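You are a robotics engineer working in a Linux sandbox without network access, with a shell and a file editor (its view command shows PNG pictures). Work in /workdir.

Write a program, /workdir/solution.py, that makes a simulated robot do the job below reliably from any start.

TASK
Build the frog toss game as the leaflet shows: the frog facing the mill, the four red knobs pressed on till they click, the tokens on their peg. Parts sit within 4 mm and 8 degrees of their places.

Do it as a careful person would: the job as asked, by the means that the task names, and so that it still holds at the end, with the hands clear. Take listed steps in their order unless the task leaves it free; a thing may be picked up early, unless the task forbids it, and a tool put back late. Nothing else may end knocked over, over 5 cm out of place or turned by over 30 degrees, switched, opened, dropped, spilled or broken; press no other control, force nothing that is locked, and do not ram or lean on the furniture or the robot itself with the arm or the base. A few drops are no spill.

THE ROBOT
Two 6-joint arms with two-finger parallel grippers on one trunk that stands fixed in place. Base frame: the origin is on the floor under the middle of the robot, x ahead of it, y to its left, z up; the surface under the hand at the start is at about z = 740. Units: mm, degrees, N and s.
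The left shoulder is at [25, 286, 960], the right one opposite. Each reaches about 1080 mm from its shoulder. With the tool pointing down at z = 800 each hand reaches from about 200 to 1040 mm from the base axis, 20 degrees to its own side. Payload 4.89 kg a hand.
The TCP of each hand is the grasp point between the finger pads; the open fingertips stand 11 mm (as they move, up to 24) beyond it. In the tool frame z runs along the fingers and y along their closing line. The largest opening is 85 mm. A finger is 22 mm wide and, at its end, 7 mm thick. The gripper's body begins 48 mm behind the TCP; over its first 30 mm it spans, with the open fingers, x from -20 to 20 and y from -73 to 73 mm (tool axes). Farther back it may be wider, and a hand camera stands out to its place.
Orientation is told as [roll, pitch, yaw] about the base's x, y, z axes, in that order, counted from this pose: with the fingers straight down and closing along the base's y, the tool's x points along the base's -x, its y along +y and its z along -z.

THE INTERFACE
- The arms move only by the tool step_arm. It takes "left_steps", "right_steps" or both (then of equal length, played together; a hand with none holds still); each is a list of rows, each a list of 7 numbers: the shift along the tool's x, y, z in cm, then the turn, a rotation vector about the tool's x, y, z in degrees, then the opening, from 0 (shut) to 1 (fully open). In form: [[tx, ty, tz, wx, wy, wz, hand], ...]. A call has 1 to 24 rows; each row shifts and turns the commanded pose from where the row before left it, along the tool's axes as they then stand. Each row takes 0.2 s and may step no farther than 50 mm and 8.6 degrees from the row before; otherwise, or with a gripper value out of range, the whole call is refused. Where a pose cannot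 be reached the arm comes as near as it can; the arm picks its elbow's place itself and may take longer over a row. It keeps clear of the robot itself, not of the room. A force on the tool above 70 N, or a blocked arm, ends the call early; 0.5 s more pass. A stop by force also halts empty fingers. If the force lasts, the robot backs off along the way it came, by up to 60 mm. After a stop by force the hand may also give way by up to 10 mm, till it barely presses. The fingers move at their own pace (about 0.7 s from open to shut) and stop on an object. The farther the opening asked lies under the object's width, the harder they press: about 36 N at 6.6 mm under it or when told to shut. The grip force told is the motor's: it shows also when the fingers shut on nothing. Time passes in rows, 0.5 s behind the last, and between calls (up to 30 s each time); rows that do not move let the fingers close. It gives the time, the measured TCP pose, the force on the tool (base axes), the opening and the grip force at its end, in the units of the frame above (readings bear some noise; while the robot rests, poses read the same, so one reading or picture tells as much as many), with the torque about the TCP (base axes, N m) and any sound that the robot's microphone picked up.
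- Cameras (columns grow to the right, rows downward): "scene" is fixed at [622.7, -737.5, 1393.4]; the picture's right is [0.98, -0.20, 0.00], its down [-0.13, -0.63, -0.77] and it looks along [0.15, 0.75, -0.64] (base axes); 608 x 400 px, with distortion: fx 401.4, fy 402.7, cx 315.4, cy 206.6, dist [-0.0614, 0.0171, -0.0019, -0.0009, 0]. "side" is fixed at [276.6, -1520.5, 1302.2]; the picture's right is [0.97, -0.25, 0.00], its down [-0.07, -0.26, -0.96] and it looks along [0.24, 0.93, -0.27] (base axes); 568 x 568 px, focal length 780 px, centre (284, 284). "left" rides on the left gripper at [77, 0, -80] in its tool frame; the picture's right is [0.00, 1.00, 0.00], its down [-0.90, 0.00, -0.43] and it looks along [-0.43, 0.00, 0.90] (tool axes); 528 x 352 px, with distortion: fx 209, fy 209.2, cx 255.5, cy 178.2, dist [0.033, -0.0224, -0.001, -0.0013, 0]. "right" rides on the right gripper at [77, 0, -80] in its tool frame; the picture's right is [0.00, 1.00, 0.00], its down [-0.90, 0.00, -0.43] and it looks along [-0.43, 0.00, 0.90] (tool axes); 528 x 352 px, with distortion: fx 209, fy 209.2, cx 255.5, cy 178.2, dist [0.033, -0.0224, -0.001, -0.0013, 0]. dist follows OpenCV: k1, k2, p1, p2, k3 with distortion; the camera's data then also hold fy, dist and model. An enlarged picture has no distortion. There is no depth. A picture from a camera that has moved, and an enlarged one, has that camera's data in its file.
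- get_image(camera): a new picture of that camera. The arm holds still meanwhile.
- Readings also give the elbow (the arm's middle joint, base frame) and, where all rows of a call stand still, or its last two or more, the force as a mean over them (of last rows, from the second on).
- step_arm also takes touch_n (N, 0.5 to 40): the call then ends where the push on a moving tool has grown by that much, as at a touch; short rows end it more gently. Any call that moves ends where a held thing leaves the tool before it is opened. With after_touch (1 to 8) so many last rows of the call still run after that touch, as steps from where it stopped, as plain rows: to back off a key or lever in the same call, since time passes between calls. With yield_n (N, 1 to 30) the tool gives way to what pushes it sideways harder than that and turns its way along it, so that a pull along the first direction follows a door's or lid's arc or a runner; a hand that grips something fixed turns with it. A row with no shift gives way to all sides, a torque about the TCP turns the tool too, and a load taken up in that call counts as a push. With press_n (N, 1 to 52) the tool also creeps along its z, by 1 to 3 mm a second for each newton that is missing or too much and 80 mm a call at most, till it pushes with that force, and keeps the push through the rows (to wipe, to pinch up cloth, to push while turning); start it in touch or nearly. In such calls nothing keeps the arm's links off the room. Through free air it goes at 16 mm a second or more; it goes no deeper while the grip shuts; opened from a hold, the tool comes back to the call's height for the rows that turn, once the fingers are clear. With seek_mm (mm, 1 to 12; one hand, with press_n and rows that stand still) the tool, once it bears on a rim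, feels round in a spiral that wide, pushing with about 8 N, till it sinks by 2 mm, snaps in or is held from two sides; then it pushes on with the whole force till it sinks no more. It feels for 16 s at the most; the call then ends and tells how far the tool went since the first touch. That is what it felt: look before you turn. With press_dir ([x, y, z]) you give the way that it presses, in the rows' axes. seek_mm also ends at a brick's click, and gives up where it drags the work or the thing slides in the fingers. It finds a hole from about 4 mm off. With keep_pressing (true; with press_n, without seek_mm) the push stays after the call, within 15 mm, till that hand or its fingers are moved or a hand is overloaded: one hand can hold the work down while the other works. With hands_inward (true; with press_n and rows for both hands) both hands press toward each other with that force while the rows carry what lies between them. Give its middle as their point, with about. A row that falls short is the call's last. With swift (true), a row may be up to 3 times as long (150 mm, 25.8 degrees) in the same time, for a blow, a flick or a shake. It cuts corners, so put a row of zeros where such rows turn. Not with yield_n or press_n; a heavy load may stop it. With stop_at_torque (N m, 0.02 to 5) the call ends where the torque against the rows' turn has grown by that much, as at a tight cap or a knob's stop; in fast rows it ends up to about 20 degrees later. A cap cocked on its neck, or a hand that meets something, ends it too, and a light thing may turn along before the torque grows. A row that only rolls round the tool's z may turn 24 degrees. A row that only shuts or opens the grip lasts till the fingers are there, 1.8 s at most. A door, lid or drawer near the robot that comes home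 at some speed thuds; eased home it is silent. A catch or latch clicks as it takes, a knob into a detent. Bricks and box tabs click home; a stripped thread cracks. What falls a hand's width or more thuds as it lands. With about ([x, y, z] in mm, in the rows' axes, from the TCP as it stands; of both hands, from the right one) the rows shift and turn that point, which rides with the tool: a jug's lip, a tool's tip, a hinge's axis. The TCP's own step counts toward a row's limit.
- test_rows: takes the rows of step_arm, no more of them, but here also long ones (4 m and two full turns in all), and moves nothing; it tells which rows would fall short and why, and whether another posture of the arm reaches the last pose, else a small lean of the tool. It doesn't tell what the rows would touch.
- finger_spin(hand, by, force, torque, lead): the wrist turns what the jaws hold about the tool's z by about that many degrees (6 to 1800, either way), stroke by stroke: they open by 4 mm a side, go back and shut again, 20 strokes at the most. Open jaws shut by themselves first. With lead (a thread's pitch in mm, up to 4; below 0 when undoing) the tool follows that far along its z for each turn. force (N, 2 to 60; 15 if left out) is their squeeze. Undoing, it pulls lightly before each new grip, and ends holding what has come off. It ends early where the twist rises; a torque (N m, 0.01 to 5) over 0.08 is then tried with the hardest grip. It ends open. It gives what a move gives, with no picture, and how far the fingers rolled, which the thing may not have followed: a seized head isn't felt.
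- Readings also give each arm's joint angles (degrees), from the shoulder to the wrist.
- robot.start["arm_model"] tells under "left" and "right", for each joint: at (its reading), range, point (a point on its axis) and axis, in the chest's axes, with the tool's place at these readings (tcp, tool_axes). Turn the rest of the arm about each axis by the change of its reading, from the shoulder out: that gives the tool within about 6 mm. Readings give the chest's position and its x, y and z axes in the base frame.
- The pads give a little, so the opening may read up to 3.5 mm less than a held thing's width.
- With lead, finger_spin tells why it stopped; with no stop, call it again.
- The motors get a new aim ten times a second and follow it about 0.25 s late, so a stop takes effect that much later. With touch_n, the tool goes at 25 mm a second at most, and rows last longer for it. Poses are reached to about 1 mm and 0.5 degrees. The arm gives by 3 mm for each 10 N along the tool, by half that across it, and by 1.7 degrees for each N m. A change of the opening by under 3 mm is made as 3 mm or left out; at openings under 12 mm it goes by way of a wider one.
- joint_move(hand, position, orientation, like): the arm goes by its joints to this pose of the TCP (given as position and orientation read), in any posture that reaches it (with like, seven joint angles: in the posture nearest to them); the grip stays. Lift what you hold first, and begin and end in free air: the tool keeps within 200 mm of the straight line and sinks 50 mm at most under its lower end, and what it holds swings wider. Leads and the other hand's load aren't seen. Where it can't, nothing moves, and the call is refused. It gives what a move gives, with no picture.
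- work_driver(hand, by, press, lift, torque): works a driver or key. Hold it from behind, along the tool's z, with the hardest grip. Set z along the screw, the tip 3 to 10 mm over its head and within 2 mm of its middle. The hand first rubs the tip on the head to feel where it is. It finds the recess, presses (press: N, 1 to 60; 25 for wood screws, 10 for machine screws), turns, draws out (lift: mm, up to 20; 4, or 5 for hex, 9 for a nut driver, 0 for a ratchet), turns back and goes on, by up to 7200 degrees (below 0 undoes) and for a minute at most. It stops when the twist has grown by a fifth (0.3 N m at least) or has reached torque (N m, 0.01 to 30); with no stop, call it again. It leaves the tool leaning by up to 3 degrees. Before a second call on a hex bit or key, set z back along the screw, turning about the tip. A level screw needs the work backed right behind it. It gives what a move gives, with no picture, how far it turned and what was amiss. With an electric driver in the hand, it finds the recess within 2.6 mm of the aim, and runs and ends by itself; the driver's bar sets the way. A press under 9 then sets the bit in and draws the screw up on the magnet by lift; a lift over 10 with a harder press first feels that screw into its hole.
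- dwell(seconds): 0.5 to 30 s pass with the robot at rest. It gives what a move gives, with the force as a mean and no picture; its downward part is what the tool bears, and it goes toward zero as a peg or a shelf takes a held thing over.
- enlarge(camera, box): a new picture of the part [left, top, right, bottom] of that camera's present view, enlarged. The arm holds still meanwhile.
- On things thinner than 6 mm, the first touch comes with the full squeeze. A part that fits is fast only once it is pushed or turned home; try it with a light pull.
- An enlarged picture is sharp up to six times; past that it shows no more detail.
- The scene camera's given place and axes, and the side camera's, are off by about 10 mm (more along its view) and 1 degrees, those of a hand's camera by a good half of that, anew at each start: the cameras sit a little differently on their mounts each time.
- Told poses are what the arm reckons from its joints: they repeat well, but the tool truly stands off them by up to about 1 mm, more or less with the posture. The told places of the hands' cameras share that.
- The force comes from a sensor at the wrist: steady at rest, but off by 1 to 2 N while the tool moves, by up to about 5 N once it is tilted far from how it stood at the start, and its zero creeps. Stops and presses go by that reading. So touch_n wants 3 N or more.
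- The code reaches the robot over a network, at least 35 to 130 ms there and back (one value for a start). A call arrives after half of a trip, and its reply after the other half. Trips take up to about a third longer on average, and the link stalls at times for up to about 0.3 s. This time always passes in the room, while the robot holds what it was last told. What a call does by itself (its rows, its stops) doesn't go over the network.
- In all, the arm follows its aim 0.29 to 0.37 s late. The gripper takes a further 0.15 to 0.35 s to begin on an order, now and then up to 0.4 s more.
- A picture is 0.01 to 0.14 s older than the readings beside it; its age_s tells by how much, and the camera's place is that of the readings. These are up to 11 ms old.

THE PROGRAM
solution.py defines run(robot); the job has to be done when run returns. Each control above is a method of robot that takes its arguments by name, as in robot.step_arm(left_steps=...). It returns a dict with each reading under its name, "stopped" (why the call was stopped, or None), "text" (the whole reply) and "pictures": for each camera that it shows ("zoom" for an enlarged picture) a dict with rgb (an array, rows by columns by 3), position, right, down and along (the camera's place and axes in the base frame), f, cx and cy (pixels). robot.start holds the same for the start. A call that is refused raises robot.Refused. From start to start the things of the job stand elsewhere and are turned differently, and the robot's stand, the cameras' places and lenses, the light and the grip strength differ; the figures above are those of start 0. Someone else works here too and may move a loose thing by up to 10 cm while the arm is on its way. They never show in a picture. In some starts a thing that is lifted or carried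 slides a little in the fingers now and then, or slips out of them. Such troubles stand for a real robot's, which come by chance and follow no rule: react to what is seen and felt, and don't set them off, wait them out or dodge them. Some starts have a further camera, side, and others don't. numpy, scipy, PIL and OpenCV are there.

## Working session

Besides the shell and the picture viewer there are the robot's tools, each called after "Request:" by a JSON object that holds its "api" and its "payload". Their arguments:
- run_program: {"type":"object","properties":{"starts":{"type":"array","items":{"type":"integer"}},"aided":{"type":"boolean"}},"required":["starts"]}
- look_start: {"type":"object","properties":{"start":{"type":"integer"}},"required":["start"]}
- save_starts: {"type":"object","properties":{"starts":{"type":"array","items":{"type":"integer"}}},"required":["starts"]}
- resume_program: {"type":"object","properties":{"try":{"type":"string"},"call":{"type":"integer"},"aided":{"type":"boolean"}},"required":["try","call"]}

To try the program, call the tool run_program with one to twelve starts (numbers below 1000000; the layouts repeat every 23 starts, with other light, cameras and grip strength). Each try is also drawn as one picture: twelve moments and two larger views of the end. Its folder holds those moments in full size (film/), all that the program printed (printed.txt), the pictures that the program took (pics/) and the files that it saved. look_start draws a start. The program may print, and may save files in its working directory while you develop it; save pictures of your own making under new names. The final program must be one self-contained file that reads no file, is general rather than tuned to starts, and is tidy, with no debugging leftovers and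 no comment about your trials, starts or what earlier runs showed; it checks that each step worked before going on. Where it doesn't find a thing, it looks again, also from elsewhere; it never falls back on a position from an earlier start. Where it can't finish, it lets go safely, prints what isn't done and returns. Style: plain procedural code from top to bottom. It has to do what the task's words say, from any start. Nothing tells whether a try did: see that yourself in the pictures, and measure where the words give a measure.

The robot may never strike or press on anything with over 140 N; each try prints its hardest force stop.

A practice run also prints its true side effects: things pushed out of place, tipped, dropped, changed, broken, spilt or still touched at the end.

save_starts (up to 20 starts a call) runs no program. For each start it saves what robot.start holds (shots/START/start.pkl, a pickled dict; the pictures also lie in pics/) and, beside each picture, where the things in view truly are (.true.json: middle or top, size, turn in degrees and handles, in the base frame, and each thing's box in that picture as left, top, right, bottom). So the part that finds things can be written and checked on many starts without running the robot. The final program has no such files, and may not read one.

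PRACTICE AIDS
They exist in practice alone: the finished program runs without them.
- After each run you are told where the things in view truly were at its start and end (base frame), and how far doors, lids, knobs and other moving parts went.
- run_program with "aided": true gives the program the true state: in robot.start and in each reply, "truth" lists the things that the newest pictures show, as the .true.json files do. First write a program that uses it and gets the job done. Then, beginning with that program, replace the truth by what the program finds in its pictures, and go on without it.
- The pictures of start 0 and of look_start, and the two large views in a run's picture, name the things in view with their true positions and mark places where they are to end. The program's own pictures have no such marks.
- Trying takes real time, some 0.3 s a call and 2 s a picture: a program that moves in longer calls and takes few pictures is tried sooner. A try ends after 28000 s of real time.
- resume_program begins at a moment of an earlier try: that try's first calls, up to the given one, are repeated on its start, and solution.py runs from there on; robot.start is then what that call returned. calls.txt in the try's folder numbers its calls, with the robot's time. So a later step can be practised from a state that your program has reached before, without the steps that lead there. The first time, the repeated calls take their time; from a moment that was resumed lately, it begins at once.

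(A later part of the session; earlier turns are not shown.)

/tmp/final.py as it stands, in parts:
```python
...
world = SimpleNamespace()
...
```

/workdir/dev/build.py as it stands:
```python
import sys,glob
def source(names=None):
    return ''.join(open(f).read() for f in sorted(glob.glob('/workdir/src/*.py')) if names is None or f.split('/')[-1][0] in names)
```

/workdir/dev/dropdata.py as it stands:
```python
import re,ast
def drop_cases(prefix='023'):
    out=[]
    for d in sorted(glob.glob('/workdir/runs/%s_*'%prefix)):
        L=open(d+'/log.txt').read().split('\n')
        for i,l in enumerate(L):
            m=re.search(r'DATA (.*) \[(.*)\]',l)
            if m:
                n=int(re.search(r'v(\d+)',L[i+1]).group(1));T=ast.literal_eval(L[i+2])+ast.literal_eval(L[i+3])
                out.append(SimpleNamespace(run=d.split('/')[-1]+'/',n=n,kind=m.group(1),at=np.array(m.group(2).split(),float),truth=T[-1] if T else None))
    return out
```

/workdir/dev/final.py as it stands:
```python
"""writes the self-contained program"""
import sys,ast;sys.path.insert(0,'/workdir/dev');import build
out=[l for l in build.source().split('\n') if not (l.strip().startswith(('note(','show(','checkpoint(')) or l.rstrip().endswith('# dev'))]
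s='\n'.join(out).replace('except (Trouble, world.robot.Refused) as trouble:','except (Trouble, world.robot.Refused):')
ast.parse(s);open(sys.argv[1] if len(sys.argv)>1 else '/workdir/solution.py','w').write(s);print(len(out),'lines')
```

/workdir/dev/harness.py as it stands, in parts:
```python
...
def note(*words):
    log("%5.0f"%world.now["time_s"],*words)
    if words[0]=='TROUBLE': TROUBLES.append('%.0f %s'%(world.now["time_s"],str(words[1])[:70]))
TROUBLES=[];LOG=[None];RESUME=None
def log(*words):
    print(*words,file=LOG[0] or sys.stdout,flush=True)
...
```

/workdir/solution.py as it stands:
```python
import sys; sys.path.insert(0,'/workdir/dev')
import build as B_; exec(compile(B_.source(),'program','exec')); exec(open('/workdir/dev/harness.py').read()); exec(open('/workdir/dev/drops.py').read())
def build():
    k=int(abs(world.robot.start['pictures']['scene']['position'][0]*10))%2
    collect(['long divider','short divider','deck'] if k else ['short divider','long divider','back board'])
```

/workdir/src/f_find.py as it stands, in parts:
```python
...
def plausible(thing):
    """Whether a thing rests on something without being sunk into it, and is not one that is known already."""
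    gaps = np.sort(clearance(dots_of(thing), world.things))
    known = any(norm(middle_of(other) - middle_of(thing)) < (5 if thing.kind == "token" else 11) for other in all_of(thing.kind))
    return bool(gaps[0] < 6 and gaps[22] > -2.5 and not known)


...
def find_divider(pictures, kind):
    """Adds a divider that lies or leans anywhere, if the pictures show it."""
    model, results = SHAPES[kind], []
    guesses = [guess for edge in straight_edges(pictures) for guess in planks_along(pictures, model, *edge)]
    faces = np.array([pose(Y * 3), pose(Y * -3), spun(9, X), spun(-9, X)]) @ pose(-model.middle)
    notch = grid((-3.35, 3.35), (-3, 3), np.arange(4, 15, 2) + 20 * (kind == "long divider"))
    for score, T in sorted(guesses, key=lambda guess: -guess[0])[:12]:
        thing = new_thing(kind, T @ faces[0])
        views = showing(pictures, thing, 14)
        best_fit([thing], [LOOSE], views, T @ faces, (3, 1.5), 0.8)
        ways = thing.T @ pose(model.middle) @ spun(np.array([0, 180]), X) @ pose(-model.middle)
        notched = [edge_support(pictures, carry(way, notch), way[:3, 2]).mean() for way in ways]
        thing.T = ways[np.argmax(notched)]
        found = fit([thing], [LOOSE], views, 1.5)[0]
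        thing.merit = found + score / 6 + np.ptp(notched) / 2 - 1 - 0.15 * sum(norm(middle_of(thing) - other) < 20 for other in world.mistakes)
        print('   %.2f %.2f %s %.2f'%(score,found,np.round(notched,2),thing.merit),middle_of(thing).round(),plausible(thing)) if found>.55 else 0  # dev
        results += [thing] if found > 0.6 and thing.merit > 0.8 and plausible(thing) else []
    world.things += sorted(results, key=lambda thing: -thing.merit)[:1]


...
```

```bash
cd /workdir; cat src/h_act.py
```

```text
# ---------------------------------------------------------------- moving

PARKED = {hand: pose((430, 560, 1080) * MIRROR[hand], np.diag([-1, 1, -1])) for hand in HANDS}


def lose(part, why):
    """Gives up what was known of a part's place; it will be looked for around there."""
    world.things.remove(part)
    world.doubts.append(middle_of(part))
    world.held = {hand: None if held is part else held for hand, held in world.held.items()}
    raise Trouble(f"the {part.kind} {why}")


def move(hand, path, **options):
    stopped = follow(hand, path, **options)
    carry_along()
    world.snaps += "snap" in str(world.now.get("heard"))
    for holder, part in world.held.items():
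        if part and ("left the tool" in str(stopped) or finger_gap(holder) < 1.5):
            note("lost at", tool(holder)[:3, 3], stopped, finger_gap(holder), "since taken %.0f s" % (world.now["time_s"] - world.taken))
            lose(part, "has slipped out of the fingers")
    return stopped


def go(hand, T, **options):
    return move(hand, sweep(hand, tool(hand), T), **options)


def lower(hand, T, step, force=4):
    """Goes straight to a pose, so many mm a row, till something is touched. Tells whether it was."""
    count = int(norm(T[:3, 3] - tool(hand)[:3, 3]) / step + 1)
    return bool(move(hand, pose(np.linspace(world.aim[hand][:3, 3], T[:3, 3], count + 1)[1:], T[:3, :3]), touch_n=force))


def rise(hand, height):
    """Goes up by so much, drawing in toward the shoulder if the arm needs that."""
    inward = unit((SHOULDER * MIRROR[hand] - tool(hand)[:3, 3]) * (1, 1, 0))
    goals = shifted(tool(hand), Z * height + np.outer((0, 8, 20), inward))
    go(hand, goals[(posture(hand, goals).spare > 0).argmax()])


def travel(hand, goal):
    path = route(hand, goal)
    if path is None and not world.held[OTHER[hand]] and route(OTHER[hand], PARKED[OTHER[hand]]) is not None:
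        park(OTHER[hand])
        path = route(hand, goal)
    path = meddle(hand, path)  # dev
    if path is None:
        world.failed.append(goal)
        raise Trouble(f"the {hand} arm finds no clear way")
    stopped = move(hand, path)
    if stopped:
        world.doubts.append(tool(hand)[:3, 3])
        raise Trouble(f"the {hand} arm was stopped on its way: {stopped}")


def park(hand):
    if not world.held[hand] and norm(tool(hand)[:3, 3] - PARKED[hand][:3, 3]) > 10:
        travel(hand, PARKED[hand])


# ---------------------------------------------------------------- looking

def preview(hand, T):
    """What is known of the picture that a hand's camera would take from a tool pose."""
    balls = zip(arm_balls(hand, T, finger_gap(hand)), arm_balls(OTHER[hand], tool(OTHER[hand]), finger_gap(OTHER[hand])))
    return SimpleNamespace(eye=T @ world.mount[hand], f=LENS.f, centre=LENS.centre, rgb=np.empty(LENS.size[::-1]),
                           balls=[np.concatenate(part) for part in balls])


def look_at(hand, points, detail=2.6):
    """Pictures by a hand's camera that cover some points with about so many pixels to the mm."""
    view = preview(hand, tool(hand))
    pixels = project(view, points)
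    low, high = (pixels.min(0) - 10).clip(0, LENS.size - 10), (pixels.max(0) + 10).clip(10, LENS.size)
    zoom = np.clip(detail * norm(points.mean(0) - view.eye[:3, 3]) / LENS.f, 1, 5)
    tiles = np.ceil((high - low) / LENS.size * zoom - 0.1).astype(int).clip(1)
    size = (high - low) / tiles
    return [enlarge(hand, low + (tile + 0.5) * size, min((LENS.size / size).min(), 6)) for tile in grid(*map(range, tiles))]


def look_with_both(part, base):
    """Pictures by both cameras of a part and of what it goes onto."""
    near = np.vstack([dots_of(part), dots_of(part) - Z * 20])
    if part.model.radius > 70:
        return [picture for hand in HANDS for picture in look_at(hand, np.vstack([near, dots_of(base)]))]
    return [picture for hand in HANDS for picture in look_at(hand, near) + look_at(hand, dots_of(base), 1.2)]


def insight(thing, picture):
    """How firmly the edges that a picture can show pin a thing down: an information matrix for its shift and turn."""
    points, stretches = outline(thing, picture)
    back = picture.eye[:3, 3] - points
    across = np.cross(unit(back), stretches)
    slopes = unit(across) * (200 / (norm(back) + 100))[:, None]
    rows = np.c_[slopes, np.cross(points - middle_of(thing), slopes) / thing.model.radius]
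    return rows.T * norm(across) @ rows / thing.model.radius


def clear_stations(hand, tools):
    """Which tool poses a hand can take with room to spare."""
    clear = posture(hand, tools).spare > 5
    clear[clear] = arm_room(hand, tools[clear], finger_gap(hand), world.things, 30) > 22
    clear[clear] = arms_apart(hand, tools[clear], finger_gap(hand)) > 40
    return clear


def watch(hand, things, pictures=()):
    """Takes a hand's camera to where it adds the most to what some pictures show of things."""
    thing = things[0]
    choices = grid(np.arange(0, 360, 20), (20, 38, 54, 68), np.array([150, 210, 290, 380]) + thing.model.radius, (0, -90, 90, 180))
    tools = np.array([station(middle_of(thing), *choice) for choice in choices])
    effort, nearest = choices[:, 2] + abs(choices[:, 3]) / 4 - posture(hand, tools).spare.clip(0, 30), {}
    for k in sorted(np.flatnonzero(clear_stations(hand, tools)), key=effort.__getitem__):
        nearest.setdefault(tuple(choices[k, :2]), tools[k])
    known = [0.02 * np.eye(6) + sum(insight(thing, picture) for picture in pictures) for thing in things]

    def doubt(T):
        return sum(np.trace(inv(before + insight(thing, preview(hand, T)))) for thing, before in zip(things, known))

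    for T in sorted(nearest.values(), key=doubt)[:8]:
        if route(hand, T) is not None:
            return travel(hand, T)
    note("no place to watch from")


SURVEY = [(880, 100, 0, 45, 560), (680, 440, 80, 35, 430), (620, 230, 140, 20, 330), (890, 150, 0, 15, 380),
          (830, 150, -75, 35, 430), (670, 40, -135, 30, 480), (620, 330, 0, 20, 290), (560, 110, -15, 28, 330)]


def stations_around(hand, place):
    """Tool poses from which a hand's camera sees a place from different sides."""
    stations = []
    for azimuth in np.array([-150, -75, 0, 75]) * MIRROR[hand][1] + world.chance.uniform(-25, 25):
        tools = np.array([station(place, azimuth, *choice) for choice in grid((30, 18, 45), (300, 380), (0, -90, 90))])
        stations += list(tools[clear_stations(hand, tools)][:1])
    return stations


def survey(near=None):
    """Pictures from stations of the free hands: of what is near a place, or of the whole table, each time a little differently."""
    pictures = []
    for hand in [hand for hand in HANDS if not world.held[hand]]:
        park(OTHER[hand])
        side, choices = MIRROR[hand][1], SURVEY + world.chance.normal(0, (30, 40, 20, 3, 0), (len(SURVEY), 5)) * bool(world.things)
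        stations = [station(np.array([x, side * y, TABLE]), side * azimuth, *rest) for x, y, azimuth, *rest in choices]
        for goal in stations if near is None else stations_around(hand, np.array([*near[:2], TRAY])):
            if arm_room(hand, goal, 85, world.things, 30) > 22 and route(hand, goal) is not None:
                travel(hand, goal)
                pictures += [enlarge(hand, middle, 2.8) for middle in grid((100, 260, 420), (62, 165))]
    return pictures


# ---------------------------------------------------------------- taking and putting down

def widest_opening(hand, T, width):
    """The opening, at most 24 mm more than a part's width, that leaves the fingers the most room at a pose."""
    openings = np.minimum(width + np.array([4.5, 6, 8, 12, 15, 19, 24]), 85)
    gaps = [arm_room(hand, np.array([T, shifted(T, Z * 14)]), opening, world.things).min() for opening in openings]
    return openings[np.argmax(gaps + np.minimum(openings - width, 12) / 8)]


def headroom(part, T):
    """How far a tool has to rise from a pose to be clear of a part."""
    return max(dots_of(part)[:, 2].max() - T[2, 3], 0) + 45


def pinch(hand, grasp, width, back):
    """Comes in to a grasp, feeling its way, and shuts the fingers. If they hold nothing of the width, it opens and goes back."""
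    lower(hand, grasp, 4, 5)
    if norm(tool(hand)[:3, 3] - grasp[:3, 3]) < 2.5:
        set_fingers(hand, 0)
    note("shut gap %.1f of %.1f" % (finger_gap(hand), width), delta(grasp, tool(hand)), world.now[hand + "_wrist_force"])
    if -4 < finger_gap(hand) - width < 1.5 and world.opening[hand] == 0:
        return True
    world.failed.append(grasp)
    set_fingers(hand, widest_opening(hand, grasp, max(width, finger_gap(hand))))
    go(hand, back)
    return False


def hover(hand, part, grasp):
    """Looks at a part from over a grasp and, if need be, from elsewhere. Gives the grasp for where the part is seen."""
    before, pictures = part.T, []
    over = shifted(grasp, Z * headroom(part, grasp))
    for last in (False, True):
        travel(hand, over)
        pictures += look_at(hand, dots_of(part))
        starts = [shifted(turned_about(before, Z * yaw, middle_of(part)), (x, y, 0))
                  for x, y, yaw in [(0, 0, 0), *grid((-3, 3), (-3, 3), (-8, 8))]]
        found = best_fit([part], [RESTING], pictures, starts, (3, 2), 0.7)[0]
        note("hover", part.kind, hand, "found %.2f" % found, delta(before, part.T, part), "open", world.opening[hand])
        show(pictures, [part], "hover")
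        if found > 0.58 or last and found > 0.45:
            return part.T @ inv(before) @ grasp
        part.T = before
        if not last:
            watch(hand, [part], pictures)
            pictures += look_at(hand, dots_of(part))
    world.mistakes.append(middle_of(part))
    lose(part, "is not where it was")


def take(plan):
    """Looks at a part from close by, grips it and lifts it."""
    hand, part, grasp = plan.hand, plan.part, plan.source @ plan.grip
    park(OTHER[hand])
    world.opening[hand] = widest_opening(hand, grasp, plan.width)
    grasp = hover(hand, part, grasp)
    go(hand, shifted(grasp, Z * (headroom(part, grasp) - 20)))
    if not pinch(hand, grasp, plan.width, shifted(grasp, Z * headroom(part, grasp))):
        world.mistakes += [middle_of(part)] * 2 * int(part.merit < 1)
        lose(part, "could not be gripped")
    part.grip, part.width = shifted(inv(plan.grip), (inv(tool(hand)) @ grasp)[:3, 3] * (1, 0, 1)), plan.width
    world.held[hand], part.tries = part, 0
    world.taken = world.now["time_s"]  # dev
    rise(hand, 45)


def let_go(hand):
    part = world.held[hand]
    set_fingers(hand, widest_opening(hand, tool(hand), part.width))
    world.held[hand] = None
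    rise(hand, headroom(part, tool(hand)))


def put_down(hand, T):
    """Sets the held part down at a pose."""
    part = world.held[hand]
    travel(hand, shifted(T, Z * 25) @ inv(part.grip))
    lower(hand, shifted(T, -Z * 3) @ inv(part.grip), 1.5)
    note("put down", delta(T, part.T))
    part.T = T
    let_go(hand)


def put_away(hand):
    """Sets the held part down wherever its grip allows: so that it rests, or failing that just as it hangs."""
    part = world.held[hand]
    T = easiest(hand, *stopovers(part))
    if T is None:
        hanging = spun(180, Y) @ part.grip @ pose(part.model.middle)
        hanging = pose(axes=hanging[:3, :3]) @ pose(-part.model.middle)
        T = easiest(hand, lying_clear(part, shifted(hanging, np.outer(np.array([0, 8]) - carry(hanging, part.model.corners)[:, 2].min(), Z))))
    if T is None:
        raise Trouble(f"there is no place to put the {part.kind} down")
    put_down(hand, T)


def see_in_hand(hand, pictures, *others):
    """Fits the held part, which may have slid or swung between the fingers, and other things that stand. Tells what is found."""
    part, T = world.held[hand], tool(hand)
    between_pads = point(T, Z * (fingertip(part.width) - 8))
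    starts = [shifted(turned_about(part.T, T[:3, 1] * pitch, between_pads), -Z * slide)
              for pitch, slide in grid((0, -5, 5, -11, 11, -20, 20), (0, 3.5))]
    spreads = [(T[:3, :3], (1.5, 0.4, 1.5, 0.7, 4, 0.7))] + [STANDING] * len(others)
    things, before = [part, *others], [part.T] + [other.T for other in others]
    found = best_fit(things, spreads, pictures, starts, (2.5, 1.5) if part.kind in SMALL else (6, 3, 1.5), 0.72)
    note("look", found.round(2), *[delta(T0, t.T, t, T if t is part else None) for t, T0 in zip(things, before)])
    show(pictures, things, "over")
    for thing, T0, share in zip(things, before, found):
        if share < 0.35:
            thing.T = T0
    part.grip = inv(T) @ part.T
    carry_along()
    return found


def hand_over(plan):
    """Passes the held part to the other hand."""
    giver, taker, part, back = plan.hand, OTHER[plan.hand], plan.part, pose(-Z * 60)
    travel(giver, plan.target @ inv(part.grip))
    world.opening[taker] = plan.second_width + 16
    travel(taker, part.T @ plan.second @ back)
    if see_in_hand(giver, [picture for hand in HANDS for picture in look_at(hand, dots_of(part), 2)])[0] < 0.35:
        raise Trouble(f"the {part.kind} is not seen in the fingers")
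    grasp = part.T @ plan.second
    go(taker, grasp @ pose(-Z * 30))
    if not pinch(taker, grasp, plan.second_width, grasp @ back):
        raise Trouble(f"the {part.kind} could not be taken over")
    opened = part.width + 16
    part.grip, part.width = shifted(inv(plan.second), (inv(tool(taker)) @ grasp)[:3, 3] * (1, 0, 1)), plan.second_width
    world.held = {giver: None, taker: part}
    set_fingers(giver, opened)
    go(giver, tool(giver) @ back)
    park(giver)


# ---------------------------------------------------------------- setting a part in its place

DEPTHS = {"long divider": 42, "short divider": 42, "deck": 23, "knob": 11, "frog": 12, "back board": 11, "post": 11, "mill": 9,
          "bridge": 11, "token": 30}
PLAY = dict.fromkeys(DEPTHS, 2.5) | {"knob": 5.5, "token": 8}


def measure(hand, base):
    """Looks how the held part sits in the fingers and where its base stands."""
    part = world.held[hand]
    found = see_in_hand(hand, look_with_both(part, base), base)
    if found[1] < 0.35:
        world.doubts.append(middle_of(base))
    if found.min() < 0.35:
        raise Trouble(f"the {(part, base)[found.argmin()].kind} is not seen where it should be")


def foot_offset(part, T):
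    """How far the foot of a part lies from where it would at another pose: sideways at the most, and upward at the most."""
    foot = part.model.corners[part.model.corners[:, 2] < part.model.low[2] + 2.1]
    foot = np.array([-37 * X, 37 * X]) if part.kind == "mill" else np.zeros((1, 3)) if part.kind in ("knob", "token") else foot
    offsets = carry(part.T, foot) - carry(T, foot)
    return norm(offsets[:, :2]).max(), offsets[:, 2].max()


def sits(part, T):
    """Whether a part is in the place of a pose. A knob stands a little high till it is pressed."""
    aside, above = foot_offset(part, T)
    leaning = 0 if part.kind == "mill" else angle(part.T[:3, 2], T[:3, 2])
    return aside < 2.5 and -3 < above < (5 if part.kind == "knob" else 2.5) and leaning < 7


def line_up(hand, T):
    """Brings the held part to a pose. The arm's steps are coarse, so it comes up to it anew till it is close."""
    part = world.held[hand]
    goal = T @ inv(part.grip)
    go(hand, goal)
    for count in range(8):
        if norm((part.T - T)[:2, 3]) < 0.2 + 0.03 * count:
            break
        move(hand, [shifted(goal, (2, 2, 2)), goal])


def set_in(hand, seat):
    """Lowers the held part into its place, with the other hand's camera looking on."""
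    part = world.held[hand]
    base, depth = base_of(part.kind), DEPTHS[part.kind]
    if part.kind == "token":
        depth -= 7 * len(placed("token"))

    def above(height):
        return shifted(base.T @ seat, Z * height)

    def tool_above(height):
        return above(height) @ inv(part.grip)

    travel(hand, tool_above(depth + 14))
    views = []
    for attempt in range(6):
        if attempt % 2 == 0:
            watch(OTHER[hand], [part, base], [preview(hand, tool(hand)), *views])
            views.append(preview(OTHER[hand], tool(OTHER[hand])))
            measure(hand, base)
        for _ in range(3):
            heights = np.array([tool_above(depth + 5), tool_above(PLAY[part.kind] - 1)])
            if posture(hand, heights).spare.min() < -1 or arm_room(hand, heights, part.width, obstacles(part)).min() < -1:
                raise Trouble(f"the {part.kind} sits askew in the fingers")
            go(hand, tool_above(depth + 5))
            before = inv(base.T) @ part.T
            measure(hand, base)
            if foot_offset(part, base.T @ before)[0] < 0.6:
                break
        line_up(hand, above(depth + 2))
        touched = lower(hand, tool_above(depth - 5), 1)
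        note("entry", attempt, touched, delta(above(depth), part.T), world.now[hand + "_wrist_force"])
        if not touched and part.model.radius > 70:
            measure(hand, base)
            touched = foot_offset(part, above(depth - 5))[1] > 2.5
        if touched and attempt and part.kind not in DIVIDERS:
            move(hand, [tool(hand)], press_n=10, seek_mm=2, press_dir=(-tool(hand)[2, :3]).tolist())
            note("seek", delta(above(depth), part.T), remarks()[:150])
            touched = part.T[2, 3] > above(depth - 3)[2, 3]
        if not touched:
            lower(hand, shifted(world.aim[hand], Z * (above(-1)[2, 3] - part.T[2, 3])), 1.5, 6)
            measure(hand, base)
            note("foot", np.round(foot_offset(part, above(0)), 1), world.now[hand + "_wrist_force"])
            if foot_offset(part, above(0))[1] < PLAY[part.kind]:
                return let_go(hand)
        rise(hand, max(depth + 6 + above(0)[2, 3] - part.T[2, 3], 6))
    world.failed.append(tool_above(0))
    raise Trouble(f"the {part.kind} does not go in")


def see_seated(part, seat):
    """Looks at a part in its place, and gives the pose that it should have there. The mill may have spun on its axle."""
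    base = base_of(part.kind)
    part.T = base.T @ seat
    starts = part.T @ spun(np.array([0, -15, 15, -30, 30, 45] if part.kind == "mill" else [0]), X)
    pictures = look_with_both(part, base)
    found = best_fit([part, base], [(np.eye(3), (1, 1, 3, 3, 3, 3)), STANDING], pictures, starts, (3,), 0.7)[0]
    note("SET", part.kind, "%.2f" % found, delta(base.T @ seat, part.T, part, base.T), np.round(foot_offset(part, base.T @ seat), 1))
    show(pictures, [part, base], "set")
    if found < 0.35 or not sits(part, base.T @ seat):
        lose(part, "does not sit in its place")
    return base.T @ seat


def confirm(part, seat):
    """Counts a part that was let go as set if it is seen in its place. A knob still has to click, the mill to stand square."""
    T = see_seated(part, seat)
    part.placed, part.seat = True, seat
    part.finished = part.kind != "knob" and (part.kind != "mill" or angle(part.T[:3, 2], T[:3, 2]) < 5)
    carry_along()


def feel_top(part, top, axes):
    """Brings shut fingertips down on a point of a part, by the hand and with those of some tool axes that suit best."""
    tools, choices = pose(top, axes) @ pose(-Z * fingertip(0)), []
    for hand in HANDS:
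        spare = np.minimum(posture(hand, shifted(tools, Z * 50)).spare, 10 * arm_room(hand, tools, 0, obstacles(part)))
        efforts = angle(tools[:, :3, 2], -Z) + norm(turn_of(tools[:, :3, :3] @ tool(hand)[:3, :3].T)) / 30 - spare.clip(None, 30)
        choices.append((efforts.min() + norm(tool(hand)[:3, 3] - top) / 50, hand, tools[efforts.argmin()]))
    _, hand, goal = min(choices, key=lambda choice: choice[0])
    world.opening[hand] = 0
    travel(hand, shifted(goal, Z * 40))
    go(hand, shifted(goal, Z * 12))
    lower(hand, shifted(goal, -Z * 3), 1.5)
    note("touch", part.kind, hand, delta(goal, tool(hand)), world.now[hand + "_wrist_force"])
    return hand


def stand_back(hand, part):
    """Opens the fingers over a part, so that both cameras can see it."""
    set_fingers(hand, 50)
    watch(OTHER[hand], [part], [preview(hand, tool(hand))])


def press(knob):
    """Presses a knob on till it clicks, or is seen to be right down."""
    top, snaps = point(knob.T, Z * 25), world.snaps
    leanings = turn([np.cross(unit((top - SHOULDER * MIRROR[hand]) * (1, 1, 0)), Z) * lean for hand in HANDS for lean in (0, 10, 20)])
    hand = feel_top(knob, top, (leanings[:, None] @ (ANY_TURN @ spun(180, Y))[:, :3, :3]).reshape(-1, 3, 3))
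    for force in (20, 35, 52):
        move(hand, [tool(hand)] * 4, press_n=force, press_dir=(-tool(hand)[2, :3]).tolist())
        if world.snaps > snaps:
            break
    note("pressed", force, world.snaps - snaps)
    rise(hand, 70)
    knob.finished = world.snaps > snaps
    if not knob.finished:
        stand_back(hand, knob)
        knob.finished = foot_offset(knob, see_seated(knob, knob.seat))[1] < 0.9
        carry_along()


def square(mill):
    """Turns the seated mill as the leaflet shows it, by setting the fingertips between its two upper paddles."""
    mill.tries += 1
    hand = feel_top(mill, point(mill.T, Z * 12.5), (mill.T @ spun(np.array([-90, 90])) @ spun(180, Y))[:, :3, :3])
    rise(hand, 50)
    stand_back(hand, mill)
    confirm(mill, mill.seat)
    mill.finished |= mill.tries > 3
```

```bash
cd /workdir; cat src/i_task.py; cat dev/r6.py; cat dev/r7.py; cat dev/drops.py; cat dev/all.sh
```

```text
# ---------------------------------------------------------------- the job

def attempt(step, *details):
    """Tries a step, and tells whether it went without trouble."""
    try:
        step(*details)
    except (Trouble, world.robot.Refused) as trouble:
        note("TROUBLE", trouble)
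        return False
    return True


def holders():
    return [hand for hand in HANDS if world.held[hand]]


def back_off():
    """Lifts each hand that is close to something."""
    for hand in HANDS:
        if path_room(hand, tool(hand)[None])[0] < 10:
            rise(hand, 50)


def get_bearings():
    """Looks over the table, checks the cameras on what they show, and finds the things."""
    pictures = survey()
    calibrate(pictures)
    take_stock(pictures)


def adopt(kind):
    """Counts parts as set that are seen to sit in their places already."""
    for part in sorted(loose(kind), key=lambda part: middle_of(part)[2]):
        T = min(seat_poses(kind), key=lambda T: norm(carry(T, part.model.dots) - dots_of(part)).sum())
        if sits(part, T) and part not in world.held.values():
            part.placed, part.seat, part.finished = True, inv(base_of(kind).T) @ T, kind not in ("knob", "mill")
            note("adopted", kind)


def look_around(kind):
    """Looks anew wherever something is in doubt, and all over the table if no part of a kind is left to be set."""
    while world.doubts:
        take_stock(survey(world.doubts.pop()))
    adopt(kind)
    for _ in range(3):
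        if missing(kind) and not loose(kind):
            take_stock(survey())
            adopt(kind)


def carry_out(plan):
    part = plan.part
    note("PLAN", part.kind, plan.hand, plan.way, "" if plan.way == "seat" else "to %s t%.0f" % (plan.target[:3, 3].round(), angle(plan.target[:3, 2], Z)), "cost %.1f width %.0f tilts %.0f %.0f" % (plan.cost, plan.width, angle((plan.source @ plan.grip)[:3, 2], -Z), angle((plan.target @ plan.grip)[:3, 2], -Z)), middle_of(part).round())
    take(plan)
    if plan.way == "aside":
        put_down(plan.hand, plan.target)
    elif plan.way == "across":
        hand_over(plan)


def deliver(hand):
    """Brings the held part to the seat that suits its grip best. If none does, or it has failed twice, puts it down."""
    part, snaps = world.held[hand], world.snaps
    play = Z * (PLAY[part.kind] - 1.5)
    part.tries += 1
    T = easiest(hand, shifted(seat_poses(part.kind), play)) if part.tries < 3 else None
    if T is None:
        return put_away(hand)
    seat = inv(base_of(part.kind).T) @ shifted(T, -play)
    set_in(hand, seat)
    confirm(part, seat)
    part.finished |= part.kind == "knob" and world.snaps > snaps


def advance(kind):
    """Does one step toward setting all parts of a kind."""
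    checkpoint(kind)
    unfinished = [part for part in placed(kind) if not part.finished]
    if holders():
        hand = holders()[0]
        deliver(hand) if world.held[hand].kind == kind else put_away(hand)
    elif unfinished:
        press(unfinished[0]) if kind == "knob" else square(unfinished[0])
    else:
        plan = plan_step(kind)
        if plan is None:
            world.mistakes.append(middle_of(loose(kind)[0]))
            lose(loose(kind)[0], "lies where no hand can take it")
        carry_out(plan)


def set_all(kind):
    for _ in range(14 + 6 * COUNTS[kind]):
        attempt(look_around, kind)
        if not (loose(kind) or any(not part.finished for part in placed(kind))):
            break
        if not attempt(advance, kind):
            attempt(back_off)


def make_room():
    """Moves parts aside that the growing game would shut in."""
    if RESUME: return  # dev
    for part in hemmed_in():
        plan = plan_aside(part)
        if plan:
            carry_out(plan)


def inspect():
    take_stock(survey(middle_of(all_of("cabinet")[0])))


def build():
    """Builds the game in the leaflet's order, looks it over, and makes good what is amiss."""
    for _ in range(3):
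        if any(map(missing, COUNTS)):
            attempt(get_bearings)
    if not all_of("cabinet"):
        return
    world.table = table_outline()
    if not attempt(make_room):
        attempt(back_off)
    for _ in range(2):
        for kind in SEATS:
            if ready(kind):
                set_all(kind)
        attempt(inspect)
        if all(map(done, SEATS)):
            break


def let_go_safely(hand):
    """Empties a hand: onto a free spot or, failing that, onto whatever is under it."""
    if not attempt(put_away, hand) and world.held[hand]:
        lower(hand, shifted(tool(hand), Z * (TABLE - dots_of(world.held[hand])[:, 2].min())), 3)
        let_go(hand)


def run(robot):
    vars(world).update(robot=robot, now=robot.start, things=[], doubts=[], failed=[], mistakes=[], snaps=0,
                       chance=np.random.default_rng(0), held=dict.fromkeys(HANDS),
                       opening=dict.fromkeys(HANDS, 85.0), mount=dict.fromkeys(HANDS, CAMERA))
    world.aim = {hand: tool(hand) for hand in HANDS}
    view = robot.start["pictures"]["left"]
    vars(LENS).update(f=view["f"], centre=np.array([view["cx"], view["cy"]]), size=np.array(view["rgb"].shape[1::-1]))
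    begin(robot)  # dev
    build()
    for hand in holders():
        attempt(let_go_safely, hand)
    for hand in HANDS:
        attempt(park, hand)
    undone = [kind for kind in SEATS if not done(kind)]
    print("Not done: " + ", ".join(undone) if undone else "The game is built.")
    finish()  # dev
exec(open('/workdir/dev/off.py').read());exec(open('/workdir/dev/dropdata.py').read())
show=lambda *a:None
C=drop_cases();sel=list(map(int,sys.argv[1:]))
world.now={'time_s':0};world.held=dict.fromkeys(HANDS);world.mistakes=[];world.doubts=[]
def note(*a): pass
for k in sel:
    c=C[k];pics,_,_=look(c.run,c.n);t0=time.process_time();before=list(world.things)
    world.mistakes=[];take_stock(pics)
    print(k,c.kind,'truth',c.truth['centre'],c.truth['yaw'],c.truth['tilt'],'%.0fs'%(time.process_time()-t0))
    for t in world.things:
        if t not in before: print('     +',t.kind,middle_of(t).round(),'yaw %.0f tilt %.0f m %.2f'%(heading(t.T[:3,0]),angle(t.T[:3,2],Z),t.merit))
    for t in before:
        if t not in world.things: print('     -',t.kind,middle_of(t).round())
    sys.stdout.flush()
exec(open('/workdir/dev/off.py').read());exec(open('/workdir/dev/dropdata.py').read())
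C=drop_cases();sel=list(map(int,sys.argv[1:]))
world.now={'time_s':0};world.held=dict.fromkeys(HANDS);world.mistakes=[];world.doubts=[]
for k in sel:
    c=C[k];pics,_,_=look(c.run,c.n);t0=time.process_time();before=list(world.things)
    find_divider(pics,c.kind)
    print(k,c.kind,'truth',c.truth['centre'],c.truth['yaw'],c.truth['tilt'],'%.0fs'%(time.process_time()-t0))
    for t in world.things:
        if t not in before: print('     +',t.kind,middle_of(t).round(),'yaw %.0f tilt %.0f m %.2f'%(heading(t.T[:3,0]),angle(t.T[:3,2],Z),t.merit),'ERR %.1f %.0f'%(norm(middle_of(t)-c.truth['centre']),angle(t.T[:3,2],Z)-c.truth['tilt']))
    sys.stdout.flush()
# practice drops, executed after the harness
DROPS={};RNG=[None]
def meddle(hand,path):
    part=world.held[hand]
    if part and path is not None and DROPS.get(part.kind,0)>0:
        if RNG[0] is None: RNG[0]=np.random.default_rng(int(abs(world.robot.start['pictures']['scene']['position'][0]*10))+SEED)
        DROPS[part.kind]-=1;k=int(RNG[0].integers(0,len(path)))
        if k: move(hand,path[:k])
        note('TEST DROP',part.kind,k,'of',len(path),middle_of(part).round())
        world.opening[hand]=min(85,part.width+25);follow(hand,path[k:k+2]);carry_along();lose(part,'was dropped for a test')
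    return path
SEED=0
def collect(kinds):
    get_bearings();world.table=table_outline()
    for kind in kinds:
        DROPS[kind]=1
        try:
            plan=plan_step(kind);take(plan);travel(plan.hand,shifted(plan.target,Z*(DEPTHS[kind]+14))@inv(plan.part.grip))
        except Trouble as t: note('TROUBLE',t)
        attempt(back_off)
        if any(world.held.values()) or not world.doubts: break
        at=world.doubts.pop();pics=survey(at);note('DATA',kind,at.round());show(pics,[],'drop '+kind)
        log(str([t for t in world.now.get('truth',[]) if kind in t['name']]))
        r=world.robot.get_image(camera='scene');log(str([t for t in r.get('truth',[]) if kind in t['name']]))
export OMP_NUM_THREADS=1 OPENBLAS_NUM_THREADS=1
python d7.py "[36,37,38,39,40,42,44,45,48,57,23]+['021_start%d'%s for s in (60,61,63,64,65)]" > o1.txt 2>&1 &
python d7.py "[*range(24,35)]+['021_start%d'%s for s in (66,67,68,69)]" > o2.txt 2>&1; wait; cat o1.txt o2.txt | cut -c1-170 | sed 's/    */ /g'
```

```bash
cd /workdir; export OMP_NUM_THREADS=1 OPENBLAS_NUM_THREADS=1; (python dev/r6.py 8 11 > /tmp/a.txt 2>&1 &  python dev/r6.py 14 23 > /tmp/b.txt 2>&1; wait); cat /tmp/a.txt /tmp/b.txt | cut -c1-200 | head -40
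```

```text
   7.42 0.90 [0.67 0.36] 1.29 [990. 345. 753.] True
   6.76 0.91 [0.67 0.37] 1.19 [990. 346. 753.] True
   6.70 0.91 [0.36 0.67] 1.18 [990. 346. 753.] True
   6.55 0.79 [0.53 0.46] 0.92 [990. 343. 749.] True
   6.55 0.79 [0.54 0.47] 0.92 [988. 341. 749.] False
   6.51 0.64 [0.48 0.52] 0.74 [976. 324. 758.] True
   6.44 0.78 [0.51 0.61] 0.90 [988. 348. 747.] False
   6.17 0.91 [0.36 0.67] 1.09 [990. 346. 753.] True
   6.85 0.66 [0.5  0.49] 0.81 [976. 326. 758.] True
8 deck truth [775.0, 363.0, 797.0] 140.0 13 27s
     + deck [775. 362. 797.] yaw 140 tilt 13 m 1.25
     + long divider [990. 345. 753.] yaw 71 tilt 123 m 1.29
     + short divider [976. 326. 758.] yaw -109 tilt 125 m 0.81
   4.93 0.56 [0.33 0.54] 0.48 [1019.  144.  744.] False
   4.91 0.58 [0.56 0.51] 0.43 [794. -65. 742.] False
   4.76 0.59 [0.36 0.41] 0.41 [782.  30. 772.] True
   4.90 0.56 [0.6  0.51] 0.42 [795. -64. 744.] False
   4.79 0.62 [0.41 0.45] 0.43 [781.  34. 772.] True
   4.72 0.60 [0.1  0.25] 0.46 [1012.  117.  736.] False
   4.64 0.57 [0.17 0.2 ] 0.36 [1018.  114.  741.] False
11 deck truth [759.0, 150.0, 829.0] -161.0 17 28s
     + deck [759. 150. 828.] yaw -161 tilt 17 m 1.26
   5.75 0.57 [0.27 0.39] 0.58 [779.  65. 795.] True
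14 deck truth [674.0, 116.0, 827.0] -106.0 7 30s
     + deck [674. 117. 827.] yaw -106 tilt 7 m 1.32
   5.94 0.61 [0.59 0.78] 0.70 [1004.  210.  755.] True
   5.63 0.58 [0.16 0.11] 0.55 [995. 215. 729.] False
   5.97 0.63 [0.75 0.56] 0.72 [1002.  208.  757.] True
   5.91 0.78 [0.56 0.35] 0.87 [1024.  157.  739.] False
   5.62 0.59 [0.11 0.17] 0.56 [996. 221. 728.] False
23 deck truth [793.0, 283.0, 829.0] -95.0 9 23s
     + deck [793. 282. 828.] yaw -95 tilt 9 m 1.10
```

```bash
cd /workdir; python - <<'E'
import re
p='src/f_find.py';s=open(p).read()
s='\n'.join(l for l in s.split('\n') if "print('   %.2f %.2f %s %.2f'" not in l)
s=s.replace("thing.merit > 0.8 and plausible(thing)","thing.merit > 0.92 and plausible(thing)")
open(p,'w').write(s)
p='src/i_task.py';s=open(p).read()
s=s.replace('''    except (Trouble, world.robot.Refused) as trouble:
        note("TROUBLE", trouble)
''','''    except (Trouble, world.robot.Refused, ValueError, IndexError, cv2.error) as trouble:
        print(f"Setback: {trouble}.")
        note("TROUBLE", trouble)
''')
open(p,'w').write(s)
p='dev/harness.py';s=open(p).read()
s=s.replace("""    if words[0]=='TROUBLE': TROUBLES""","""    if words[0]=='TROUBLE' and not isinstance(words[1],Trouble):
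        import traceback;log(traceback.format_exc())
    if words[0]=='TROUBLE': TROUBLES""")
open(p,'w').write(s)
E
python dev/final.py; grep -n "note\|# dev\|RESUME\|delta(\|remarks" solution.py | head; cp -r src bak/src_e
```

```text
2126 lines
```

Request:
{"api": "run_program", "payload": {"starts": [74,75]}}

```text
start 74: the program ran to its end; ended at 1355 s after 1292 calls; force stops 0; side effects: none; picture: runs/024_start74/film.png
truly, at the start (base frame, mm): green game cabinet middle [758.0, 125.0, 776.0], turned 13.0 degrees; long divider middle [922.0, 385.0, 767.0], turned -97.0 degrees; short divider middle [879.0, 390.0, 767.0], turned -97.0 degrees; cream game deck middle [694.0, 422.0, 763.0], turned -106.0 degrees; green back board middle [890.0, -191.0, 790.0], turned -88.0 degrees; brass frog middle [818.0, -193.0, 771.0], turned -88.0 degrees; black mill post middle [562.0, 108.0, 762.0], turned -170.0 degrees; blue bridge middle [731.0, -418.0, 768.0], turned 14.0 degrees; black mill post middle [573.0, -255.0, 762.0], turned 167.0 degrees; blue bridge middle [976.0, -210.0, 768.0], turned 172.0 degrees; red paddle mill middle [809.0, -357.0, 755.0], turned -47.0 degrees; brass token middle [626.0, -124.0, 769.0], turned -88.0 degrees; brass token middle [629.0, -199.0, 769.0], turned -88.0 degrees; brass token middle [631.0, -274.0, 769.0], turned -88.0 degrees; red corner knob middle [846.0, -85.0, 765.0], turned -81.0 degrees; red corner knob middle [791.0, -17.0, 749.0], turned 11.0 degrees
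truly, at the end (base frame, mm): green game cabinet middle [759.0, 123.0, 776.0], turned 14.0 degrees; long divider middle [759.0, 123.0, 767.0], turned 14.0 degrees; short divider middle [759.0, 123.0, 767.0], turned -76.0 degrees; cream game deck middle [759.0, 122.0, 813.0], turned -166.0 degrees; green back board middle [781.0, 37.0, 836.0], turned -166.0 degrees; brass frog middle [769.0, 85.0, 835.0], turned -166.0 degrees; black mill post middle [790.0, 155.0, 813.0], turned -166.0 degrees; blue bridge middle [681.0, 109.0, 819.0], turned 14.0 degrees; black mill post middle [718.0, 137.0, 813.0], turned -166.0 degrees; blue bridge middle [836.0, 148.0, 819.0], turned 14.0 degrees; red paddle mill middle [754.0, 146.0, 828.0], turned 14.0 degrees; brass token middle [741.0, 195.0, 816.0], turned 150.0 degrees; brass token middle [742.0, 195.0, 809.0], turned -151.0 degrees; brass token middle [741.0, 195.0, 823.0], turned -92.0 degrees; red corner knob middle [630.0, 183.0, 815.0], turned 165.0 degrees; red corner knob middle [844.0, 237.0, 815.0], turned -60.0 degrees
Setback: row 1 steps farther than a row can; nothing moved.
Setback: row 1 steps farther than a row can; nothing moved.
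Setback: row 1 steps farther than a row can; nothing moved.
Setback: row 1 steps farther than a row can; nothing moved.
Setback: row 1 steps farther than a row can; nothing moved.
Setback: row 1 steps farther than a row can; nothing moved.
Setback: row 1 steps farther than a row can; nothing moved.
Setback: row 1 steps farther than a row can; nothing moved.
Setback: row 1 steps farther than a row can; nothing moved.
Setback: row 1 steps farther than a row can; nothing moved.
Setback: row 1 steps farther than a row can; nothing moved.
Setback: row 1 steps farther than a row can; nothing moved.
Setback: row 1 steps farther than a row can; nothing moved.
Setback: row 1 steps farther than a row can; nothing moved.
Setback: row 1 steps farther than a row can; nothing moved.
Setback: row 1 steps farther than a row can; nothing moved.
Setback: row 1 steps farther than a row can; nothing moved.
Setback: row 1 steps farther than a row can; nothing moved.
Setback: row 1 steps farther than a row can; nothing moved.
Setback: row 1 steps farther than a row can; nothing moved.
Setback: row 1 steps farther than a row can; nothing moved.
Setback: row 1 steps farther than a row can; nothing moved.
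Setback: row 1 steps farther than a row can; nothing moved.
Setback: row 1 steps farther than a row can; nothing moved.
Setback: row 1 steps farther than a row can; nothing moved.
Setback: row 1 steps farther than a row can; nothing moved.
Setback: row 1 steps farther than a row can; nothing moved.
Setback: row 1 steps farther than a row can; nothing moved.
Setback: row 1 steps farther than a row can; nothing moved.
Setback: row 1 steps farther than a row can; nothing moved.
Setback: the right arm finds no clear way.
Setback: the right arm finds no clear way.
Setback: the left arm finds no clear way.
Setback: the left arm finds no clear way.
The game is built.

start 75: the program ran to its end; ended at 1087 s after 1003 calls; force stops 0; side effects: none; picture: runs/024_start75/film.png
truly, at the start (base frame, mm): green game cabinet middle [676.0, 90.0, 776.0], turned -107.0 degrees; long divider middle [877.0, 444.0, 767.0], turned -83.0 degrees; short divider middle [833.0, 439.0, 767.0], turned -83.0 degrees; cream game deck middle [672.0, 425.0, 763.0], turned -89.0 degrees; green back board middle [885.0, -205.0, 790.0], turned -90.0 degrees; brass frog middle [849.0, 16.0, 767.0], turned -90.0 degrees; black mill post middle [834.0, 209.0, 762.0], turned 1.0 degrees; blue bridge middle [764.0, -416.0, 768.0], turned 100.0 degrees; black mill post middle [929.0, 156.0, 762.0], turned 21.0 degrees; blue bridge middle [629.0, -413.0, 768.0], turned -48.0 degrees; red paddle mill middle [751.0, -113.0, 770.0], turned -130.0 degrees; brass token middle [623.0, -130.0, 769.0], turned -90.0 degrees; brass token middle [623.0, -205.0, 769.0], turned -90.0 degrees; brass token middle [623.0, -280.0, 769.0], turned -90.0 degrees; red corner knob middle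 [848.0, -243.0, 765.0], turned 68.0 degrees; red corner knob middle [573.0, -257.0, 753.0], turned 61.0 degrees
truly, at the end (base frame, mm): green game cabinet middle [676.0, 90.0, 776.0], turned -107.0 degrees; long divider middle [676.0, 90.0, 767.0], turned 73.0 degrees; short divider middle [677.0, 90.0, 767.0], turned 163.0 degrees; cream game deck middle [676.0, 90.0, 813.0], turned -107.0 degrees; green back board middle [760.0, 65.0, 836.0], turned -107.0 degrees; brass frog middle [712.0, 80.0, 835.0], turned -107.0 degrees; black mill post middle [664.0, 133.0, 813.0], turned -107.0 degrees; blue bridge middle [647.0, 16.0, 819.0], turned -107.0 degrees; black mill post middle [642.0, 62.0, 813.0], turned 74.0 degrees; blue bridge middle [694.0, 169.0, 819.0], turned -107.0 degrees; red paddle mill middle [653.0, 98.0, 828.0], turned 73.0 degrees; brass token middle [604.0, 112.0, 809.0], turned 42.0 degrees; brass token middle [605.0, 112.0, 816.0], turned -62.0 degrees; brass token middle [605.0, 112.0, 823.0], turned 163.0 degrees; red corner knob middle [794.0, 169.0, 815.0], turned 172.0 degrees; red corner knob middle [558.0, 11.0, 815.0], turned 90.0 degrees
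The game is built.
```

```bash
cd /workdir; ls runs/024_start74 | head; grep -n -i "refus" runs/024_start74/calls.txt | head -5; wc -l runs/024_start74/calls.txt; head -5 runs/024_start74/calls.txt | cut -c1-200
```

```text
calls.txt
film
film.png
pics
printed.txt
solution.py
1262 runs/024_start74/calls.txt
1 2.7 s step_arm
2 4.8 s step_arm
3 4.8 s enlarge
4 4.9 s enlarge
5 4.9 s enlarge
```

View /workdir/runs/024_start74/film.png

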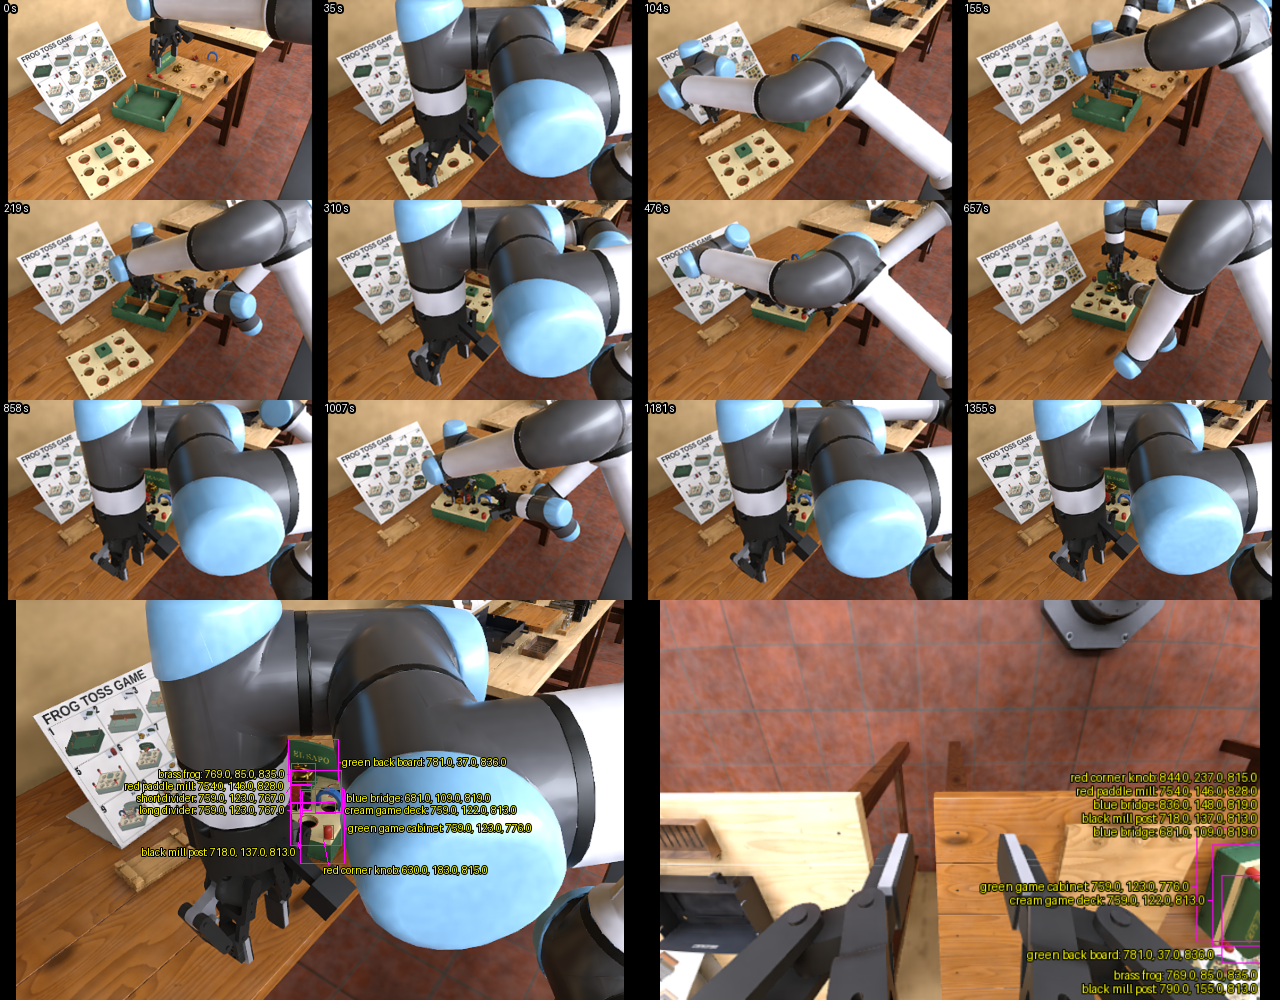

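```bash
cd /workdir; python - <<'E'
L=[l.split() for l in open('runs/024_start74/calls.txt')]
p=0
for l in L:
    t=float(l[1])
    if t-p>7: print(l,'gap %.1f'%(t-p))
    p=t
E
ls runs/024_start74/pics | wc -l; ls runs/024_start74/pics | head -5; ls runs/024_start74/film; cat dev/off.py
```

```text
['115', '98.3', 's', 'step_arm'] gap 33.3
['400', '293.6', 's', 'step_arm'] gap 9.1
['472', '377.2', 's', 'step_arm'] gap 8.0
['517', '437.6', 's', 'step_arm'] gap 7.4
['920', '908.1', 's', 'step_arm'] gap 12.2
['964', '969.6', 's', 'step_arm'] gap 12.7
['1003', '1030.1', 's', 'step_arm'] gap 10.3
['1047', '1094.3', 's', 'step_arm'] gap 7.6
['1144', '1227.9', 's', 'step_arm'] gap 33.9
1454
000_left.json
000_left.png
000_right.json
000_right.png
000_scene.json
00_0s.png
01_35s.png
02_104s.png
03_155s.png
04_219s.png
05_310s.png
06_476s.png
07_657s.png
08_858s.png
09_1007s.png
10_1181s.png
11_1355s.png
"""offline helper: restore a checkpoint without a robot"""
import sys,glob;sys.path.insert(0,'/workdir/dev')
from common import *
import build;exec(build.source());exec(open('/workdir/dev/harness.py').read())
def setpose(h,T,gap=None):
    world.now[h+'_position']=T[:3,3].copy();world.now[h+'_orientation']=Rotation.from_matrix(T[:3,:3]*(-1,1,-1)).as_euler('xyz',degrees=True)
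    if gap is not None: world.now[h+'_finger_gap']=gap
    world.aim[h]=T
def ck(f):
    R=SimpleNamespace(start={'time_s':0.,'left_finger_gap':85.,'right_finger_gap':85.},Refused=Exception)
    restore(R,f)
    for h in HANDS: setpose(h,world.aim[h],world.opening[h])
def look(run,n):
    P,W,idx,label=pickle.load(open(glob.glob('/workdir/runs/%sv%03d.pkl'%(run if run[-1]=='/' else run+'*/',n))[0],'rb'))
    world.things=[]
    for d in W:
        t=new_thing(d['kind'],d['T']);vars(t).update(d);world.things.append(t)
    pics=[]
    for d in P:
        p=SimpleNamespace(**d);p.rgb=np.ascontiguousarray(cv2.imdecode(p.rgb,1)[...,::-1]);p.rgb=p.rgb if hasattr(p,'blurred') else cv2.GaussianBlur(p.rgb,(0,0),.7);p.masks={};pics.append(p)
    return pics,[world.things[i] for i in idx],label
def plan_picture(pics,height=TABLE+8,sc=3):
    acc=np.median([np.where((m:=np.max([plan_view(p,np.ones(p.rgb.shape[:2],np.uint8),height) for p in g],0))[...,None]>0,np.max([plan_view(p,p.rgb,height) for p in g],0),np.nan) for g in stations_of(pics)][:1],0)
    return acc
def crops(pics,at,n=6,size=200,things=()):
    out=[]
    for p in best_pictures(pics,np.array(at,float),n):
        im=overlay(globals(),p,list(things),1.);u=project(p,np.array(at,float)).astype(int)+size
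        out.append(np.pad(im,((size,size),(size,size),(0,0)))[u[1]-size//2:u[1]+size//2,u[0]-size//2:u[0]+size//2])
    return out
```

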